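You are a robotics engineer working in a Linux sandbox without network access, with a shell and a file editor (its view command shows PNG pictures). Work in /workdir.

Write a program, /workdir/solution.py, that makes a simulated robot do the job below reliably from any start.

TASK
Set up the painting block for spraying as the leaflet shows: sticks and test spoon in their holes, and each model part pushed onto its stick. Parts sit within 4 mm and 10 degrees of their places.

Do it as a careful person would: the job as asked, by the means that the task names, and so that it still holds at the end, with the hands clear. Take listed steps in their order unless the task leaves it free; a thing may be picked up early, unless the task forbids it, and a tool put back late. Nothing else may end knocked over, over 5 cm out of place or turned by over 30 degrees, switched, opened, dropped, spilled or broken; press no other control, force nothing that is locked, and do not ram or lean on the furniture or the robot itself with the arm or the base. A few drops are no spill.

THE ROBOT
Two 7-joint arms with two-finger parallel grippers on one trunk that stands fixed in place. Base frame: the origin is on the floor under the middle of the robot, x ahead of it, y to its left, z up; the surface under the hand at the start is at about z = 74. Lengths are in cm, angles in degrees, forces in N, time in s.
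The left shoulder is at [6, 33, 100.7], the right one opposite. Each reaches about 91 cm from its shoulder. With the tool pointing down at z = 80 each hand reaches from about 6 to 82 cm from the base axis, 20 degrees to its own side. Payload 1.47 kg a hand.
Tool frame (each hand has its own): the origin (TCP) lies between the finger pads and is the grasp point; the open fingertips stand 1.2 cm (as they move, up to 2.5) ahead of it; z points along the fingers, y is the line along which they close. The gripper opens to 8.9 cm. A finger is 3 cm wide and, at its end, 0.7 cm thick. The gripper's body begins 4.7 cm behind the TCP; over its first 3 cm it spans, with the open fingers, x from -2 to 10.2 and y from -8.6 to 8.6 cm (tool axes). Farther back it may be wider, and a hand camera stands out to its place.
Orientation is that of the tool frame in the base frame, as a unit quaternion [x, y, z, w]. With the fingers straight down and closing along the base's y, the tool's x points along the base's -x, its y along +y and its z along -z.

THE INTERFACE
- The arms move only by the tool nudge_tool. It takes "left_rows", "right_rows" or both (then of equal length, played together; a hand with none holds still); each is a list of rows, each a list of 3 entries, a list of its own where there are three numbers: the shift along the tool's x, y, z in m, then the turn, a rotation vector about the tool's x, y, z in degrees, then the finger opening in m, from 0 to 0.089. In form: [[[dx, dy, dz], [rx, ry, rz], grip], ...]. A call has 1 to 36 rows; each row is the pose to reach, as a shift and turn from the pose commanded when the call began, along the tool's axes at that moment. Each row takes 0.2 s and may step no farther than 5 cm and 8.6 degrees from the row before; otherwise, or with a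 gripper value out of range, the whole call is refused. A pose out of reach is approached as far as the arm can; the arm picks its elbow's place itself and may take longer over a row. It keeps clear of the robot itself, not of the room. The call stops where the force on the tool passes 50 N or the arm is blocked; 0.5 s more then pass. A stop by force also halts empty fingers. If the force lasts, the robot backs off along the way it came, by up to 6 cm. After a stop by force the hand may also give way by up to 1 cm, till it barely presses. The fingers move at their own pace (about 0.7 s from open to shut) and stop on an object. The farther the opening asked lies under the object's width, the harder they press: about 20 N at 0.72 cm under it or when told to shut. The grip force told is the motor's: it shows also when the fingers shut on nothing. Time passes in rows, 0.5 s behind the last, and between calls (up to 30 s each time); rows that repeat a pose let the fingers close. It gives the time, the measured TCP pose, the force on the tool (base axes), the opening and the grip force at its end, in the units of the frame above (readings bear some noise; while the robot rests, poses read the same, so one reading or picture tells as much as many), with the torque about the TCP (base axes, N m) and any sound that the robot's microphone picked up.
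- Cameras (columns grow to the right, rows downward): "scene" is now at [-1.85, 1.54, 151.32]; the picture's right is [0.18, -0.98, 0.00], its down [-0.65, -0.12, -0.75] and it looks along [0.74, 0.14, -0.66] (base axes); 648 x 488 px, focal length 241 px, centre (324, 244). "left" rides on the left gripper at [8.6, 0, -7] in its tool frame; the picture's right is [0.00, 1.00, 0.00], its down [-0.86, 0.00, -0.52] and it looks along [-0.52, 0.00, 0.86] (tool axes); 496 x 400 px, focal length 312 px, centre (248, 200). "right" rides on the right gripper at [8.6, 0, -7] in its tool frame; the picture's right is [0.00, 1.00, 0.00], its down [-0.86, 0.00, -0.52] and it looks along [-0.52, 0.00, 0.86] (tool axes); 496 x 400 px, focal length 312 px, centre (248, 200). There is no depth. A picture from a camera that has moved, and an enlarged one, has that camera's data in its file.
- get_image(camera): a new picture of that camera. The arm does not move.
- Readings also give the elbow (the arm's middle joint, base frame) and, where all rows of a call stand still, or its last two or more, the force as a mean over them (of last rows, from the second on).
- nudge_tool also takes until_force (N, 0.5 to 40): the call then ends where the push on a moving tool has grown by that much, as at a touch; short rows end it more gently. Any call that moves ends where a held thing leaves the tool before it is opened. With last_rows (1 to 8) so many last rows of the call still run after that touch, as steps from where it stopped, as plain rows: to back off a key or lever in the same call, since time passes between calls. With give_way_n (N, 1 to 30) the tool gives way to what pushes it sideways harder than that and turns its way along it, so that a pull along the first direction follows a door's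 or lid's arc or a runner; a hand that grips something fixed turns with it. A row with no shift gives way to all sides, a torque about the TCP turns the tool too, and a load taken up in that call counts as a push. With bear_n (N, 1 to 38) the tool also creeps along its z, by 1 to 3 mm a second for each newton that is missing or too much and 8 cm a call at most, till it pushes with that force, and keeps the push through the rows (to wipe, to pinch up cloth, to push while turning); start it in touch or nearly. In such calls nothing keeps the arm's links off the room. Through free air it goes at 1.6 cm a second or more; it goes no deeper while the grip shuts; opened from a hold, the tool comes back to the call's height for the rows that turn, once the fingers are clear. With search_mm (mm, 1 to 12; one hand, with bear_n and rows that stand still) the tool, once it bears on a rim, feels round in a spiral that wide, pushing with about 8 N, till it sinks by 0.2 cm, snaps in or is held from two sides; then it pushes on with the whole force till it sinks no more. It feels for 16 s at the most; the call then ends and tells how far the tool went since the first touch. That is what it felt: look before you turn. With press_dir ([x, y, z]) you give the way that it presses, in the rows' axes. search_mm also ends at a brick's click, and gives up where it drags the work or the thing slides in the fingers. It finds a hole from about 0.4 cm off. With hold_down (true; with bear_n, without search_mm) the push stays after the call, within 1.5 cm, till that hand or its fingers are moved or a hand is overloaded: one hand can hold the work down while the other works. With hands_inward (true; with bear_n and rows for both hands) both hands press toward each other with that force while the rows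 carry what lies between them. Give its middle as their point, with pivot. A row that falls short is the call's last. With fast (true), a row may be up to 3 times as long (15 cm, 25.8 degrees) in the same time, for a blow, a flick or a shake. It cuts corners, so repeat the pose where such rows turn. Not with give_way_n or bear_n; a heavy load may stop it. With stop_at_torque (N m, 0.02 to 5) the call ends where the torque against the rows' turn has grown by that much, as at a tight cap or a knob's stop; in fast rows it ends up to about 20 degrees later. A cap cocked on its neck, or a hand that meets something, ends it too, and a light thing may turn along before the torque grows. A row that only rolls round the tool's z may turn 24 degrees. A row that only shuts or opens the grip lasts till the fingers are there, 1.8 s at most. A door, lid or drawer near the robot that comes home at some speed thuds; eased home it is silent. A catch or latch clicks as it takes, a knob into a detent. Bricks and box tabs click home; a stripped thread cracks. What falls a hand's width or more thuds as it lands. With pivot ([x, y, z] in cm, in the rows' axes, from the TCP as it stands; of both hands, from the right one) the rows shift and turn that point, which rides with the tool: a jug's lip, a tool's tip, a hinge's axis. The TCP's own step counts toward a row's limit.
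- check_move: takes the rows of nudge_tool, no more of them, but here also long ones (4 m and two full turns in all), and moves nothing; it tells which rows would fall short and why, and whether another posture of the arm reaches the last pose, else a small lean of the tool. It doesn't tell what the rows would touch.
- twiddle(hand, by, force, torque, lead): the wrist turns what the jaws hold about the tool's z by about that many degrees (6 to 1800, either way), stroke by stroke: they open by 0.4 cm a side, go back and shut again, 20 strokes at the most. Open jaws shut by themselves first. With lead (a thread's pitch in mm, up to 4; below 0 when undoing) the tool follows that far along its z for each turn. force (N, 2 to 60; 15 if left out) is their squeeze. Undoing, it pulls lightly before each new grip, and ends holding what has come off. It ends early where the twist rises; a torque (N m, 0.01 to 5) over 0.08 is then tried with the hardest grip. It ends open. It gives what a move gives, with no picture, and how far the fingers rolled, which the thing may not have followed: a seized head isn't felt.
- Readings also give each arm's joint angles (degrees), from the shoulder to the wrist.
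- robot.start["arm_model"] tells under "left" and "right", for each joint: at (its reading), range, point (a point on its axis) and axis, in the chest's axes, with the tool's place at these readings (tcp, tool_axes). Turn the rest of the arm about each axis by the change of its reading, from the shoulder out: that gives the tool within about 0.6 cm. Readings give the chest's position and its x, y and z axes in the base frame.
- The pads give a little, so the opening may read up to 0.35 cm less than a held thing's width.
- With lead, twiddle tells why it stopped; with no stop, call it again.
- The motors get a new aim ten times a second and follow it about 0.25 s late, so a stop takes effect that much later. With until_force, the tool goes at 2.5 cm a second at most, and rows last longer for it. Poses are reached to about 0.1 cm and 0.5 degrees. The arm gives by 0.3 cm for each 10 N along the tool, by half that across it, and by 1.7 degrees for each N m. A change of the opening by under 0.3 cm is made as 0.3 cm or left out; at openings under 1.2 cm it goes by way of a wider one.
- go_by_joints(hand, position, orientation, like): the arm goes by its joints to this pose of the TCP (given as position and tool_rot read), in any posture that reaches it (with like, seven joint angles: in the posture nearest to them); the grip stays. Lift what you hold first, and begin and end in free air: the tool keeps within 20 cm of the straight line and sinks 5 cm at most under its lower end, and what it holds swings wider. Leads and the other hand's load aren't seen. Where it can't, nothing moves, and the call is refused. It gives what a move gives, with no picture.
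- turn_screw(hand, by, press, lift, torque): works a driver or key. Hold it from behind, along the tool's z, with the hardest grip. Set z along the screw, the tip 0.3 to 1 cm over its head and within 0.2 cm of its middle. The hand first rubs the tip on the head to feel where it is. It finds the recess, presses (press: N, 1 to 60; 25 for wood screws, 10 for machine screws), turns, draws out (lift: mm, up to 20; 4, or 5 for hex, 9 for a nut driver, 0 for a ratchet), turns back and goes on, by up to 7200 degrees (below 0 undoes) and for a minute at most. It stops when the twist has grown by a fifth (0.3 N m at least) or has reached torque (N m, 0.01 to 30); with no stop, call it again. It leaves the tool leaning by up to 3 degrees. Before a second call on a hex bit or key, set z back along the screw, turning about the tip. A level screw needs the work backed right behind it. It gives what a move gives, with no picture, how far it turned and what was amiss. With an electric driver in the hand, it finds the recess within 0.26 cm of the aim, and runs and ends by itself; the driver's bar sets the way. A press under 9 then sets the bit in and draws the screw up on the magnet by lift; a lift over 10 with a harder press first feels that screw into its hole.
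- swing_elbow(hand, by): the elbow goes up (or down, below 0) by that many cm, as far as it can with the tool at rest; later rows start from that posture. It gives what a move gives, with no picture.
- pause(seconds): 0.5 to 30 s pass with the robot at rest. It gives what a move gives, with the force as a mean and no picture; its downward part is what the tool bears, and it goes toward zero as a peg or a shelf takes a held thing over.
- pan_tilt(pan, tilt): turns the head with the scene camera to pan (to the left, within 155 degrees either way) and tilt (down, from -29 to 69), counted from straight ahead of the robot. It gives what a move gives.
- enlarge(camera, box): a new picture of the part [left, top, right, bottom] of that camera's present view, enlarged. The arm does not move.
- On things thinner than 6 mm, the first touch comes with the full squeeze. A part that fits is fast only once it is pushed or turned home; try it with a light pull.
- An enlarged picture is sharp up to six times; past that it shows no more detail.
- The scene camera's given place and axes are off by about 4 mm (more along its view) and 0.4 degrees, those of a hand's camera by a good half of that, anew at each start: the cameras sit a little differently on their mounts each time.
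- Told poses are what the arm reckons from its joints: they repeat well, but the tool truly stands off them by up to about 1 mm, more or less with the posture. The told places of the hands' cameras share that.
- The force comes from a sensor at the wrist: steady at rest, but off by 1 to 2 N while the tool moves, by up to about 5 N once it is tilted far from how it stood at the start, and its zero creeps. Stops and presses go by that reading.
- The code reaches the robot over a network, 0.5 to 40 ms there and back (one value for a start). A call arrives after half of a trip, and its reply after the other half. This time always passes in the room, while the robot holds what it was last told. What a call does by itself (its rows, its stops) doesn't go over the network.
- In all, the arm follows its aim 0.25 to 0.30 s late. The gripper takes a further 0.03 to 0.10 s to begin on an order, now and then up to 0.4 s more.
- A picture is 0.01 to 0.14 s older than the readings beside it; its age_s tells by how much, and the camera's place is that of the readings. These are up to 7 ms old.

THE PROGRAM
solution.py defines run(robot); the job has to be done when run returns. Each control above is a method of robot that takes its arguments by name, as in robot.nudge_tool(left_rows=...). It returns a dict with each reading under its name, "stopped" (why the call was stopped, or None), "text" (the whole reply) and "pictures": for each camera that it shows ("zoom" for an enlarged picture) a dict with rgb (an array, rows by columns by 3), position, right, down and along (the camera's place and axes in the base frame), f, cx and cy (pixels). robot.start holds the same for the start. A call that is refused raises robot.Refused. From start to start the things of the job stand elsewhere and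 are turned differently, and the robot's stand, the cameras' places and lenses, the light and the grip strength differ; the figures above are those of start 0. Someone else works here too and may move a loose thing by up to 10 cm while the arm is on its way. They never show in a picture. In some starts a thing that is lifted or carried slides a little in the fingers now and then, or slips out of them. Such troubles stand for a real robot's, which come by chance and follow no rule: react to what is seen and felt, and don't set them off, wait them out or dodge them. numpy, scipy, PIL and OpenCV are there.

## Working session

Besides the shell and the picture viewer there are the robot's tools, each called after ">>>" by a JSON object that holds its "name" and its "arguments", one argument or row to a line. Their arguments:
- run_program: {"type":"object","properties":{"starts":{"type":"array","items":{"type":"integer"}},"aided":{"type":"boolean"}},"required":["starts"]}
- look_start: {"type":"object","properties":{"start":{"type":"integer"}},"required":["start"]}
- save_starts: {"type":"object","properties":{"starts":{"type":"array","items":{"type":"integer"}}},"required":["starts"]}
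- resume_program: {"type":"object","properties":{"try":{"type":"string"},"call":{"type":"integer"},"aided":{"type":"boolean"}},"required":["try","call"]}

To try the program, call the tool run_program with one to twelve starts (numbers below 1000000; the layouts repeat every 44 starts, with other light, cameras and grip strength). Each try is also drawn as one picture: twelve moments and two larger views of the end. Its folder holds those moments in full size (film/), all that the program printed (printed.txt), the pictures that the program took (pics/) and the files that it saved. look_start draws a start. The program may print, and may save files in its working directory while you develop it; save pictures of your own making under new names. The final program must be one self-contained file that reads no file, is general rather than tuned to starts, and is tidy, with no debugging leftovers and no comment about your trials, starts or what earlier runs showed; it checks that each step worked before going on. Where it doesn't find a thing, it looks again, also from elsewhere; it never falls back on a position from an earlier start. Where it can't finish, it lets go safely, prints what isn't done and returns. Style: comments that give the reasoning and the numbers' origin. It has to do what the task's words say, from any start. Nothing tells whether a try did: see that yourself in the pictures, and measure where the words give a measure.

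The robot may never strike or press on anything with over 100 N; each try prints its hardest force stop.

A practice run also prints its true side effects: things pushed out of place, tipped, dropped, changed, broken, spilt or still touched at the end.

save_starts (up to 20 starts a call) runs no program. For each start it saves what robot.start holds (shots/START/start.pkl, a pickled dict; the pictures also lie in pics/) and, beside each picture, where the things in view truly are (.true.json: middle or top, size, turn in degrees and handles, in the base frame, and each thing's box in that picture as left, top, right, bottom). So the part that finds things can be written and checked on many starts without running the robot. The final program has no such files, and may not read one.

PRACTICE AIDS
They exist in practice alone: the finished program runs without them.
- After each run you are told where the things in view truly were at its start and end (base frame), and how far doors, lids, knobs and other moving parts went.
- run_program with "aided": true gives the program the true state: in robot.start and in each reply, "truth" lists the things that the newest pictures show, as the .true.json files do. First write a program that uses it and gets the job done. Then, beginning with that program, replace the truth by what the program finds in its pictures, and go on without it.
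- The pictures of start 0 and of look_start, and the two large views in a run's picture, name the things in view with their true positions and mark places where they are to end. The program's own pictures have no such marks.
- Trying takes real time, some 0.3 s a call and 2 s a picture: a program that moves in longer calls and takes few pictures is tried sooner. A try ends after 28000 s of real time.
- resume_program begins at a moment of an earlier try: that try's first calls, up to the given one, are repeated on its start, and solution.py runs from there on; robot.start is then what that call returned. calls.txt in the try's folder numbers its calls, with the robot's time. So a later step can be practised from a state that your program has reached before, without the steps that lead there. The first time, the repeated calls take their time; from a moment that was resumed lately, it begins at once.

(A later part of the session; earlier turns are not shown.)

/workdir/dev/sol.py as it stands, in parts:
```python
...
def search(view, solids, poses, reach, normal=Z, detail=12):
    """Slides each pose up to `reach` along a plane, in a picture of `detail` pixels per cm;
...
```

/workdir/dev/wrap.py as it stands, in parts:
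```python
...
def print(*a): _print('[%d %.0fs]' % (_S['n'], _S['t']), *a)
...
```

```bash
cd /workdir/dev; cat > t51.py <<'E'
import re,glob,sys,numpy as np,collections
num=lambda s: np.array([float(x) for x in s.replace(',',' ').split()])
C=collections.defaultdict(collections.Counter); rows=[]
for f in sorted(glob.glob('../runs/0[23]*/printed.txt')):
    if int(f.split('/')[2][:3])<22: continue
    txt=open(f).read()
    for blk in txt.split('PICK ')[1:]:
        if "('block'" not in blk.split('\n')[0]: continue
        kind=blk.split(' [')[0]
        t=[num(m) for m in re.findall(r'touch True left \[(.*?)\]',blk)]
        fails=sum(x[2]>1.5 for x in t)
        C[kind][int(fails)]+=1
        if kind=='drop tank':
            m=re.search(r'fixture [\d.]+ block \[.*?\] (-?[\d.]+)',blk)
            if not m: continue
            yaw=np.radians(float(m[1])+90); R=np.array([[np.cos(yaw),np.sin(yaw)],[-np.sin(yaw),np.cos(yaw)]])
            st=g=None;k=0
            for l in blk.split('\n'):
                m=re.search(r'locate tall stick True.*?err \[(.*?)\]',l)
                if m: st=num(m[1])
                m=re.search(r'grip .*err \[(.*?)\]',l)
                if m: g=num(m[1])
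                m=re.search(r'touch True left \[(.*?)\]',l)
                if m and st is not None and g is not None:
                    left=num(m[1]); ok=left[2]<1.5
                    if k<2: rows.append((*(R@(st-g+left)[:2]),ok,k))
                    k+=1
                    if ok: break
for k,c in C.items(): print(k,sorted(c.items()))
r=np.array(rows); np.set_printoptions(precision=2,suppress=True)
for ok in (1,0): print(ok,(r[:,2]==ok).sum(),r[r[:,2]==ok,:2].mean(0),r[r[:,2]==ok,:2].std(0))
print(r[r[:,2]==0][:,:2].T)
E
python3 t51.py
```

```text
tall stick [(0, 152), (1, 8)]
drop tank [(0, 66), (1, 10), (2, 5), (3, 1), (4, 1)]
cowling [(0, 73), (1, 9)]
short stick [(0, 159), (1, 4)]
wheel [(0, 83)]
spinner [(0, 88), (1, 1)]
test spoon [(0, 39), (1, 4), (2, 1), (3, 1)]
1 72 [ 0.01 -0.01] [0.07 0.09]
0 24 [-0.03  0.  ] [0.09 0.06]
[[ 0.12  0.1  -0.1  -0.19 -0.04 -0.04 -0.11  0.09 -0.06 -0.22  0.12 -0.
  -0.02 -0.14 -0.09 -0.08 -0.02  0.03 -0.02 -0.01 -0.02 -0.06  0.14 -0.11]
 [-0.07 -0.03 -0.02 -0.02  0.06 -0.07 -0.08 -0.04 -0.04 -0.07  0.07 -0.01
  -0.13  0.01  0.01  0.07  0.06  0.12  0.08  0.08 -0.03  0.01  0.07  0.04]]
```

```bash
cd /workdir/dev; cat build.sh; ./build.sh; python3 lint.py; wc /workdir/solution.py; ls src
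```

```text
#!/bin/bash
# build.sh [extra files...]
cd /workdir; cat dev/src/*.py > dev/sol.py; cat dev/sol.py "$@" > solution.py; python3 -m py_compile solution.py
lines 2108 long []
undefined set()
[]
  2108  13209 104784 /workdir/solution.py
10_shapes.py
20_vision.py
30_find.py
40_room.py
50_arm.py
60_plan.py
70_bench.py
80_job.py
```

```bash
cd /workdir; sed -n 1,560p solution.py
```

```text
"""Sets up the painting block for spraying, in the order of its leaflet.

Things are found by fitting the outlines of simple solid models to the pictures:
roughly with the head camera, finely with the camera of the hand that works.
Lengths are in cm, angles in degrees, forces in N; a pose is a 4 x 4 matrix.
"""
import copy
import functools
import itertools
from collections import Counter, namedtuple

import cv2
import numpy as np
from scipy.spatial import ConvexHull
from scipy.spatial.transform import Rotation

TABLE = 74.0  # height of the work surface, from the robot's description
X, Y, Z = np.eye(3)


# --------------------------------------------------------------------- poses

def shift(by):
    by = np.asarray(by, float)
    pose = np.zeros(by.shape[:-1] + (4, 4)) + np.eye(4)
    pose[..., :3, 3] = by
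    return pose


def turn(axis, degrees=1.0):
    vector = np.asarray(degrees, float)[..., None] * axis
    pose = shift(0 * vector)
    matrices = Rotation.from_rotvec(vector.reshape(-1, 3), degrees=True).as_matrix()
    pose[..., :3, :3] = matrices.reshape(vector.shape + (3,))
    return pose


def motion(values):
    """The pose for a shift and a rotation vector, given as six numbers."""
    return shift(values[:3]) @ turn(values[3:6])


def upright(x, y, z, yaw=0.0):
    return shift([x, y, z]) @ turn(Z, yaw)


def about(point, change):
    """A change of pose, with its turn taken about a point."""
    return shift(point) @ change @ shift(-point)


def apply(pose, points):
    """Points given in a pose's frame, in the frame that the pose is given in."""
    return np.asarray(points, float) @ pose[:3, :3].T + pose[:3, 3]


def origin(pose):
    return pose[..., :3, 3]


def yaw_of(pose):
    return np.degrees(np.arctan2(pose[1, 0], pose[0, 0]))


def lean_of(pose):
    return np.degrees(np.arccos(np.clip(pose[2, 2], -1, 1)))


def stands(pose):
    return lean_of(pose) < 20


def rotvec(pose):
    return Rotation.from_matrix(pose[..., :3, :3]).as_rotvec(degrees=True)


def wrap(degrees):
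    return (degrees + 180) % 360 - 180


def length(vectors):
    return np.linalg.norm(vectors, axis=-1)


inverse = np.linalg.inv


# -------------------------------------------------------------------- shapes
# All sizes of the things were measured in enlarged pictures of them.

class Solid:
    """A convex piece of a thing. Its tone is a key of TONES, or 'mask' if it only hides others."""

    def __init__(self, points, tone=None):
        hull = ConvexHull(points)
        self.points = hull.points[hull.vertices]
        self.planes = np.unique(hull.equations.round(5), axis=0)
        self.middle = (self.points.min(0) + self.points.max(0)) / 2
        self.radius = length(self.points - self.middle).max()
        self.tone = tone

    def gap(self, point):
        """About how far outside it a point is."""
        return (self.planes @ [*point, 1]).max()


def lathe(profile, tone=None, pose=np.eye(4)):
    """The solid that a list of (height, radius) sweeps round the z axis."""
    angles = np.radians(np.arange(0, 360, 15))
    points = [(r * np.cos(a), r * np.sin(a), h) for h, r in profile for a in angles]
    return Solid(apply(pose, points), tone)


def rod(radius, bottom, top, tone=None, at=(0, 0)):
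    return lathe([(bottom, radius), (top, radius)], tone, shift([*at, 0]))


def box(xs, ys, zs, tone=None):
    return Solid(list(itertools.product(xs, ys, zs)), tone)


def stick_solids(top, colour):
    """The ends are pieces of their own, so that they weigh enough in a fit."""
    return [rod(.65, 3.6, 6.0, colour), rod(.3, .4, top - .4, 'wood'),
            lathe([(0, .13), (.36, .3), (.5, .3)], 'wood'),
            lathe([(top - .5, .3), (top - .15, .3), (top, .2)], 'wood')]


def spoon_solids():
    sections = ((7.7, .33, .04, -.22), (8.3, .8, .18, -.27), (9.4, 1.2, .28, -.35),
                (10.65, 1.03, .26, -.31), (11.42, .48, .09, -.2))  # height, half width, rim, keel
    bowl = [(side * x, y, h) for h, w, rim, keel in sections
            for x, y in ((w, rim), (w, rim - .1), (0, keel)) for side in (1, -1)]
    return [Solid(bowl, 'grey'), rod(.3, .4, 8.0, 'grey'), lathe([(0, .13), (.36, .3), (.5, .3)], 'grey')]


def hole_marks(at, top, ring=None):
    """The mouth of a hole, and the coloured ring round it."""
    return [rod(.31, top + .01, top + .02, 'dark', at)] + ([rod(.86, top, top + .01, ring, at)] if ring else [])


class Hold(namedtuple('Hold', 'point width floor cost spin bulge', defaults=(0, 0, 0))):
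    """A way to hold a thing: the point between the pads, the width there, the lowest height that the
    pads may cover, how much less it is liked, the turn from closing along the thing's y, and how
    much wider the thing is higher up, where the fingers have to pass."""

    def opening(self, slack):
        return min(self.width + self.bulge + slack, WIDE)


class Kind:
    """A kind of thing. Its frame has the origin at the middle of its lower end and z up; a tank's
    tail and the width of the spoon's bowl lie along x. Its first solid is its bulk.

    `falls` are the turns (axis, degrees) in which it may come to rest; `socket` is how deep
    a stick goes into it, None for what goes into a hole itself."""

    def __init__(self, name, solids, holds, falls, socket=None, keyed=False):
        self.name, self.holds, self.socket, self.keyed = name, holds, socket, keyed
        self.solids = solids + (hole_marks((0, 0), solids[0].points[:, 2].min() - .02) if socket else [])
        self.shrouds = [Solid(solid.points + .5 * np.sign(solid.points - solid.middle)) for solid in solids[:2]]
        self.points = np.vstack([solid.points for solid in solids])
        self.height = self.points[:, 2].max()
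        self.size = 2 * length(self.points - self.height / 2 * Z).max()
        self.stances = [self.settled(turn(*fall) @ shift(-solids[0].middle * Z), 0) for fall in falls]
        self.flat_stances = [stance for stance, (_, angle) in zip(self.stances, falls) if angle % 90 == 0]

    def lowest(self, pose):
        """The height of the lowest point. A tank has a flat to stand on, which its solid leaves out."""
        return pose[2, 3] if stands(pose) else apply(pose, self.points)[:, 2].min()

    def on_end(self, pose):
        """Whether it is round and has its axis upright, so that its turn doesn't matter."""
        return not self.keyed and abs(pose[2, 2]) > .94

    def settled(self, pose, level):
        return shift((level - self.lowest(pose)) * Z) @ pose


SHAFT = .6
BY_COLLAR, BY_FOOT = Hold(5.3 * Z, 1.3, 3.0, 5), Hold(1.6 * Z, SHAFT, 1.6)  # the foot is for a stick that lies
ENDS_AND_SIDE = ((Y, 0), (Y, 90), (Y, 180))
SLANTS = (0, *range(20, 161, 10))  # a long thing may drop into a hole, lean on something or lie flat

TALL = Kind('tall stick', stick_solids(12.5, 'red'),
            [Hold(8.9 * Z, SHAFT, 8.4), Hold(9.5 * Z, SHAFT, 6.3, 3), BY_COLLAR, BY_FOOT],
            [(Y, a) for a in SLANTS])
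SHORT = Kind('short stick', stick_solids(8.5, 'yellow'),
             [Hold(7.1 * Z, SHAFT, 6.25), Hold(7.3 * Z, SHAFT, 6.6, .7), Hold(7.45 * Z, SHAFT, 6.95, 1.4),
              BY_COLLAR, BY_FOOT], [(Y, a) for a in SLANTS])
SPOON = Kind('test spoon', spoon_solids(),
             [Hold(9.6 * Z, .63, 8.3), Hold(10 * Z, .63, 9.1, 1.6), Hold(10.4 * Z, .63, 9.95, 3.3),
              Hold(9.6 * Z, 2.35, 8.3, 4, 90), Hold(9.6 * Z, 2.35, 7, 6, 90), BY_FOOT._replace(spin=90)]
             + [Hold(5.8 * Z, SHAFT, 3.3, 9, spin, 1.8 * np.sin(np.radians(spin))) for spin in range(0, 180, 30)],
             [(side * X, a) for a in SLANTS for side in (1, -1)][1:], keyed=True)
TANK = Kind('drop tank', [
    lathe([(-3.85, .21), (-3.45, .7), (-2.5, 1.08), (-1.43, 1.17), (1.06, 1.17), (2.53, .73), (3.88, .12)],
          'olive', shift(1.06 * Z) @ turn(Y, 90)),
    rod(.28, 2.1, 2.35, None, (-1.27, 0))],
    [Hold(1.06 * Z + x * X, 2.32, .2, 3 * abs(x)) for x in (0, -1.1, 1.1)] + [Hold(1.06 * Z, 7.73, .15, 7, 90)],
    [(X, roll) for roll in range(0, 360, 30)], 1.57, keyed=True)
COWLING = Kind('cowling', [
    lathe([(0, 1.9), (1.52, 1.9), (2.3, 1.48)], 'grey'),
    rod(1.25, 2.3, 2.31, 'dark'),
    lathe([(2.3, .44), (2.5, .3)], 'white')], [Hold(.9 * Z, 3.8, .2)], ENDS_AND_SIDE, 1.53)
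WHEEL = Kind('wheel', [
    lathe([(0, 1.3), (.28, 1.7), (1.17, 1.7), (1.47, 1.3)], 'dark'),
    lathe([(1.47, .9), (1.57, .8)], 'white')], [Hold(.72 * Z, 3.4, .2)], ENDS_AND_SIDE, 1.18)
SPINNER = Kind('spinner', [
    lathe([(0, 1.3), (1.12, 1.3), (2.0, 1.0), (2.66, .5), (2.8, .08)], 'white')],
    [Hold(.7 * Z, 2.6, .2)], ((Y, 0), (Y, 90), (Y, 108)), 1.53)
PARTS = (TANK, COWLING, WHEEL, SPINNER)
KINDS = (TALL, SHORT, SPOON) + PARTS

# The block's frame: origin on the table under its middle, x toward the white hole.
BLOCK_TOP, BLOCK_HOLE_DEPTH = 3.6, 2.8
RED_HOLES = [(u, 3.0) for u in (-10.0, -4.2, 1.6, 7.4)]
YELLOW_HOLES = [(u, -3.0) for u, _ in RED_HOLES]
WHITE_HOLE = (11.2, 0.0)
RINGS = ([(at, 'red') for at in RED_HOLES] + [(at, 'yellow') for at in YELLOW_HOLES]
         + [(WHITE_HOLE, 'white')])
BLOCK = [box((-12.9, 12.9), (-5.7, 5.7), (0, 1.6), 'dark'),
         box((-12.6, 12.6), (-5.4, 5.4), (1.6, BLOCK_TOP), 'wood')]
BLOCK += [mark for at, tone in RINGS for mark in hole_marks(at, BLOCK_TOP, tone)]

# The stand holds the sticks and the spoon in 3 x 3 holes.
STAND_TOP, STAND_HOLE_DEPTH, PITCH = 2.6, 2.0, 4.2
STAND_HOLES = ([(TALL, (PITCH * i, PITCH * j)) for i, j in ((1, 0), (1, 1), (0, 1), (-1, 1))]
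               + [(SHORT, (PITCH * i, PITCH * j)) for i, j in ((1, -1), (0, -1), (-1, -1), (-1, 0))]
               + [(SPOON, (0, 0))])
STAND = [box((-6, 6), (-6, 6), (0, STAND_TOP - .02)),
         box((-6, 6), (-6, 6), (STAND_TOP - .02, STAND_TOP))]
STAND += [mark for _, at in STAND_HOLES for mark in hole_marks(at, STAND_TOP)]

# The leaflet is an A3 card that leans back by 30 degrees; origin at the middle of its foot.
LEAFLET = [Solid(apply(turn(Y, 30), box((0, .1), (-21, 21), (0, 29.7)).points), 'white')]


# The hand, in the tool frame. Its camera's place is that of the robot's description.
WIDE = 8.88
HAND_CAMERA = np.array([[0, -.8557, -.5175, 8.6], [1, 0, 0, 0], [0, -.5175, .8557, -7], [0, 0, 0, 1]])
DOWN = np.diag([-1.0, 1, -1, 1])
PAD_HALF, PAD_CORNER, PAD_THICK, TIP, PALM = 1.6, .4, .7, 2.5, -4.7


def fingertip(opening):
    """How far the fingertips stand ahead of the TCP: they swing back as they open."""
    return np.interp(opening, (2.5, 5, WIDE), (TIP, 2.4, 1.2))


def finger_boxes(opening):
    """(xs, ys, zs) of the pad, its backing, the knuckle and the links of both fingers."""
    tip, half = fingertip(opening), opening / 2
    pieces = [(PAD_HALF, (half, half + PAD_THICK), (tip - 3.75, tip)),
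              (.85, (half + PAD_THICK, half + 1.2), (tip - 3.75, tip - 1)),
              (1.4, (half + .3, half + 1.7), (tip - 5.4, tip - 3.6)),
              (.8, (half + .3, half + 3.4), (tip - 6.0, tip - 4.8)),
              (.8, (half + .3, min(half + 5, 8.6)), (-8, tip - 6.0))]
    return [((-x, x), sorted(side * y for y in ys), zs) for x, ys, zs in pieces for side in (1, -1)]


BODY_BOXES = [((-2, 2.7), (-5.1, 5.1), (-8, PALM)), ((-3.5, 3.7), (-5.1, 5.1), (-15, -8)),
              ((-5.5, -3), (-1.7, 1.7), (-11.6, -8)), ((3.5, 8), (-1.2, 1.2), (-12, -8.5)),
              ((7.3, 10.8), (-1.3, 1.3), (-9.6, -6.3))]


def open_fingertips():
    """The exact ends of the wide open fingers: a plate with round corners under a smaller rubber
    pad. Masks cover where they join the rest of the hand."""
    layers = ((0, .12, .27), (.2, 0, .37), (.69, 0, .37))  # depth, inset, corner radius
    solids = []
    for side in (1, -1):
        points = [(end * (1.58 - inset - r + r * np.cos(a)), side * (WIDE / 2 + depth), z)
                  for depth, inset, r in layers for end in (1, -1) for a in np.radians([0, 30, 60, 90])
                  for z in (-2.4, 1.2 - inset - r + r * np.sin(a))]
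        solids += [Solid(points, 'dark'),
                   box((-1.7, 1.7), (4.4 * side, 5.3 * side), (-2.6, -1.6), 'mask'),
                   box((-1.7, 1.7), (4.6 * side, 5.3 * side), (-2.6, -.3), 'mask')]
    return solids


# ------------------------------------------------------------------ pictures

def ramp(value, low, high):
    return np.clip((value - low) / (high - low), 0, 1)


def greyness(rg, gb):
    return ramp(np.hypot(rg, gb), .55, .35)


# How well a spot suits a colour, from 0 to 1, given log(R/G), log(G/B) and the log of how
# much brighter it is than the other side of the edge. Ratios don't depend on the exposure,
# and the ramps are wide enough for the cameras' colour casts.
TONES = {
    None: lambda rg, gb, step: 1 + 0 * rg,
    'red': lambda rg, gb, step: ramp(rg - np.maximum(gb, 0), .12, .3),
    'yellow': lambda rg, gb, step: ramp(gb - 1.5 * np.abs(rg), .05, .3),
    'wood': lambda rg, gb, step: ramp(rg + gb, 0, .15),
    'olive': lambda rg, gb, step: ramp(gb - rg, .08, .2) * ramp(gb, -.04, .06) * ramp(rg, -.55, -.35),
    'white': lambda rg, gb, step: greyness(rg, gb) * ramp(step, -.25, .2),
    'grey': lambda rg, gb, step: greyness(rg, gb),
    'dark': lambda rg, gb, step: ramp(step, 0, -.2),
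}


class Camera:
    """A pinhole camera. `hiding` lists the (solids, pose) that may cover things from it."""

    def __init__(self, pose, f, centre, size, hiding=()):
        self.pose, self.f, self.hiding = pose, f, list(hiding)
        self.centre, self.size = np.asarray(centre, float), np.asarray(size)
        self.eye, self.axes = origin(pose), pose[:3, :3].T

    def project(self, points):
        local = (points - self.eye) @ self.axes.T
        return self.centre + self.f * local[..., :2] / np.maximum(local[..., 2:], .5)

    def scale(self, point):
        """Pixels per cm at a point."""
        return self.f / max((point - self.eye) @ self.axes[2], .5)

    def on_plane(self, pixels, point, normal=Z):
        rays = (pixels - self.centre) / self.f @ self.axes[:2] + self.axes[2]
        return self.eye + rays * ((point - self.eye) @ normal / (rays @ normal))[..., None]

    def shows(self, pixels):
        return np.all((pixels >= 3) & (pixels <= self.size - 3), axis=-1)


class View(Camera):
    """A picture with the camera that took it."""

    def __init__(self, raw, pose, f, centre, hiding=()):
        super().__init__(pose, f, centre, raw.shape[1::-1], hiding)
        self.raw = raw
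        self.rgb = cv2.GaussianBlur(raw.astype(np.float32), (0, 0), .7)

    @classmethod
    def of(cls, picture, mount=np.eye(4)):
        """`mount` leads from the camera's told pose to its true one."""
        pose = shift(picture['position'])
        pose[:3, :3] = np.transpose([picture['right'], picture['down'], picture['along']])
        return cls(np.ascontiguousarray(picture['rgb']), pose @ mount, picture['f'],
                   (picture['cx'], picture['cy']))

    def shrunk(self, factor):
        if factor > .8:
            return self
        raw = cv2.resize(self.raw, None, fx=factor, fy=factor, interpolation=cv2.INTER_AREA)
        return View(raw, self.pose, self.f * factor, self.centre * factor, self.hiding)

    def moved(self, change):
        """The same picture, had the camera and all that it saw stood elsewhere."""
        hiding = [(solids, change @ pose) for solids, pose in self.hiding]
        return View(self.raw, change @ self.pose, self.f, self.centre, hiding)

    def behind(self, bodies):
        view = copy.copy(self)
        view.hiding = self.hiding + bodies
        return view

    def sample(self, pixels):
        """The colours at a 2-d array of places in the picture (a pixel's middle is at +0.5)."""
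        return cv2.remap(self.rgb, (pixels - .5).astype(np.float32), None, cv2.INTER_LINEAR,
                         borderMode=cv2.BORDER_REPLICATE)


def ratios(rgb):
    logs = np.log(rgb + 8)  # the offset keeps the grain of dark areas from counting as colour
    return logs[..., 0] - logs[..., 1], logs[..., 1] - logs[..., 2], logs.mean(-1)


def contrast(change, rgb):
    """The size of a change of colour. Hue counts more than brightness, which shading alters."""
    r, g, b = np.moveaxis(change, -1, 0)
    size = np.sqrt(((r + g + b) / 3) ** 2 + 3 * (r - g) ** 2 + 3 * (g - b) ** 2)
    return size / (rgb.mean(-1) + 40)


def covered(eye, points, bodies):
    """Which points lie behind or inside one of the (solids, pose), seen from the eye."""
    hidden = np.zeros(len(points), bool)
    for solids, pose in bodies:
        back = inverse(pose)
        start, rays = apply(back, eye), (points - eye) @ back[:3, :3].T
        reach = length(rays)
        rays = rays / reach[:, None]
        for solid in solids:
            to_middle = solid.middle - start
            near = np.flatnonzero(to_middle @ to_middle - (rays @ to_middle) ** 2 < solid.radius ** 2)
            if len(near):
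                # Clip each ray by the solid's faces, drawn in a little so that it can't hide itself.
                gap = solid.planes[:, :3] @ start + solid.planes[:, 3] + .004
                rate = rays[near] @ solid.planes[:, :3].T + 1e-9
                enter = np.where(rate < 0, -gap / rate, 0).max(1)
                leave = np.where(rate > 0, -gap / rate, np.inf).min(1)
                hidden[near] |= enter < np.minimum(leave, reach[near] - .05)
    return hidden


Outline = namedtuple('Outline', 'points pixels normals piece seen')


def outline(view, solids, pose):
    """Points along the visible outline of each solid, and the share of it that is in view."""
    points, normals, piece = [], [], []
    for index, solid in enumerate(solids):
        if solid.tone == 'mask':
            continue
        corners = apply(pose, solid.points)
        pixels = view.project(corners)
        ring = cv2.convexHull(pixels.astype(np.float32), returnPoints=False)[:, 0]
        ring = np.append(ring, ring[0])
        sides = np.diff(pixels[ring], axis=0)
        run = np.append(0, np.cumsum(length(sides)))
        count = int(np.clip(4 * np.sqrt(run[-1]), 8, 120))  # small pieces get more than their share
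        at = (np.arange(count) + .5) * run[-1] / count
        side = np.clip(np.searchsorted(run, at) - 1, 0, len(sides) - 1)
        size = length(sides[side])[:, None] + 1e-9
        part = (at - run[side])[:, None] / size
        points.append(corners[ring[side]] * (1 - part) + corners[ring[side + 1]] * part)
        normals.append(sides[side][:, ::-1] * [1, -1] / size)
        piece.append(np.full(count, index))
    points, normals, piece = map(np.concatenate, (points, normals, piece))
    pixels = view.project(points)
    outer = ~covered(view.eye, points, [(solids, pose)])
    keep = outer & view.shows(pixels) & ~covered(view.eye, points, view.hiding)
    return Outline(points[keep], pixels[keep], normals[keep], piece[keep],
                   keep.sum() / max(outer.sum(), 1))


def support(view, solids, edge, moves=np.zeros((1, 2))):
    """For each move of an outline in the picture and each of its points: how clearly an edge
    runs there in the right direction with the right colour inside, from 0 to 1."""
    if not len(edge.points):
        return np.zeros((len(moves), 1))
    at = edge.pixels + moves[:, None]
    across, along = 1.6 * edge.normals, 1.6 * edge.normals[:, ::-1] * [1, -1]
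    inner, outer = view.sample(at - across), view.sample(at + across)
    mean = (inner + outer) / 2
    clear = contrast(inner - outer, mean) - contrast(view.sample(at - along) - view.sample(at + along), mean)
    clear = np.maximum(clear, 0)
    result = clear / (clear + .08)  # .08 is a few times the grain
    rg, gb, light = ratios(inner)
    step = light - ratios(outer)[2]
    for index in np.unique(edge.piece):
        own = edge.piece == index
        result[:, own] *= TONES[solids[index].tone](rg[:, own], gb[:, own], step[:, own])
    return result


def in_sight(edge):
    """Whether enough of an outline is in view to judge by, from 0 to 1."""
    return max(ramp(edge.seen, .1, .4), ramp(len(edge.points), 60, 120))


def score(view, solids, pose):
    """How well a picture bears out a thing at a pose; a thing mostly out of view counts less."""
    view = view.shrunk(20 / view.scale(origin(pose)))
    edge = outline(view, solids, pose)
    return support(view, solids, edge).mean() * in_sight(edge)


def search(view, solids, poses, reach, normal=Z, detail=12):
    """Slides each pose up to `reach` along a plane, in a picture of `detail` pixels per cm;
    returns the best score and its pose."""
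    view = view.shrunk(detail / view.scale(apply(poses[0], solids[0].middle)))
    best = (0.0, poses[0])
    for pose in poses:
        edge = outline(view, solids, pose)
        if len(edge.points) > 10:
            middle = apply(pose, solids[0].middle)
            steps = int(np.ceil(reach * view.scale(middle) / 2))
            moves = 2.0 * np.mgrid[-steps:steps + 1, -steps:steps + 1].reshape(2, -1).T
            scores = support(view, solids, edge, moves).mean(1) * in_sight(edge)
            if scores.max() > best[0]:
                moved = view.on_plane(view.project(middle) + moves[scores.argmax()], middle, normal)
                best = (scores.max(), shift(moved - middle) @ pose)
    return best


def edge_offsets(view, solids, edge, reach):
    """How far along its normal the likeliest edge lies from each outline point, and its weight."""
    steps = np.arange(-np.ceil(reach) - 2.5, np.ceil(reach) + 2.6, .5)
    colours = view.sample(edge.pixels[:, None] + steps[:, None] * edge.normals[:, None])
    inner, outer, steps = colours[:, :-8], colours[:, 8:], steps[4:-4]
    strength = contrast(colours[:, 3:-5] - colours[:, 5:-3], colours.mean(1, keepdims=True))
    before, after = np.roll(strength, 1, 1), np.roll(strength, -1, 1)
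    weight = (strength >= before) * (strength > after) * strength ** 2 / (strength ** 2 + .05 ** 2)
    weight[:, [0, -1]] = 0
    rg, gb, light = ratios(inner)
    step = light - ratios(outer)[2]
    for index in np.unique(edge.piece):
        own = edge.piece == index
        weight[own] *= .15 + .85 * TONES[solids[index].tone](rg[own], gb[own], step[own])
    pick = np.arange(len(weight)), (weight * np.exp(-(steps / reach) ** 2)).argmax(1)
    bend = np.maximum(2 * strength - before - after, 1e-6)[pick]
    return steps[pick[1]] + np.clip(.25 * (after - before)[pick] / bend, -.25, .25), weight[pick]


def adjust(scenes, state, spread, reach):
    """Draws outlines onto the edges within `reach` of them by changing a vector of unknowns.

    A scene is (view, solids, function from the unknowns to the solids' pose); `spread` tells
    how far from zero each unknown is expected to be."""
    spread = np.maximum(spread, 1e-4)
    for narrowing in (1, 1, .6, .4, .25, .2):
        matrix, pull = np.diag(spread ** -2.0), -state / spread ** 2
        for view, solids, posed in scenes:
            pose = posed(state)
            edge = outline(view, solids, pose)
            if len(edge.points) < 10:
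                continue
            scale = view.scale(edge.points.mean(0))
            window = max(reach * narrowing * scale, 1.5)
            offsets, weight = edge_offsets(view, solids, edge, window)
            # An edge is good to half a pixel and a model to 0.2 mm, but neighbouring points
            # share their errors, so about five of them count as one.
            weight /= 5 * (.5 ** 2 + (.02 * scale) ** 2) * (1 + (2.5 * offsets / window) ** 2)
            own = apply(inverse(pose), edge.points)
            slopes = np.array([((view.project(apply(posed(state + step), own)) - edge.pixels)
                                * edge.normals).sum(1) / .01 for step in .01 * np.eye(len(state))])
            matrix += (slopes * weight) @ slopes.T
            pull += (slopes * weight) @ offsets
        state = state + np.linalg.solve(matrix, pull)
    return state


def fit(views, solids, pose, spread, frame=None, prior=None, reach=.3):
    """Refines a pose. `spread` is how far it may be from `prior`, along and about `frame`'s axes."""
    prior = pose if prior is None else prior
    frame = shift(origin(prior)) if frame is None else frame
    rest = inverse(frame) @ prior
    change = inverse(frame) @ pose @ inverse(rest)

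    def posed(state):
        return frame @ motion(state) @ rest

    scenes = [(view, solids, posed) for view in views]
    return posed(adjust(scenes, np.append(origin(change), rotvec(change)), spread, reach))


def evidence(views, solids, pose):
    """A finer measure than score, to choose between fits: the share of the outline that has a clear
    edge within about 0.3 mm, over the quarter that chance gives. What is hidden earns nothing."""
    total = 0
    for view in views:
        edge = outline(view, solids, pose)
        if len(edge.points) >= 10:
            window = max(.05 * view.scale(edge.points.mean(0)), 1.5)
            offsets, weight = edge_offsets(view, solids, edge, window)
            total += (np.mean(weight * np.exp(-2 * (offsets / window) ** 2)) - .25) * edge.seen
    return total / len(views)


def likeliest(views, solids, poses, count):
    return sorted(poses, key=lambda pose: -sum(score(view, solids, pose) for view in views))[:count]
```

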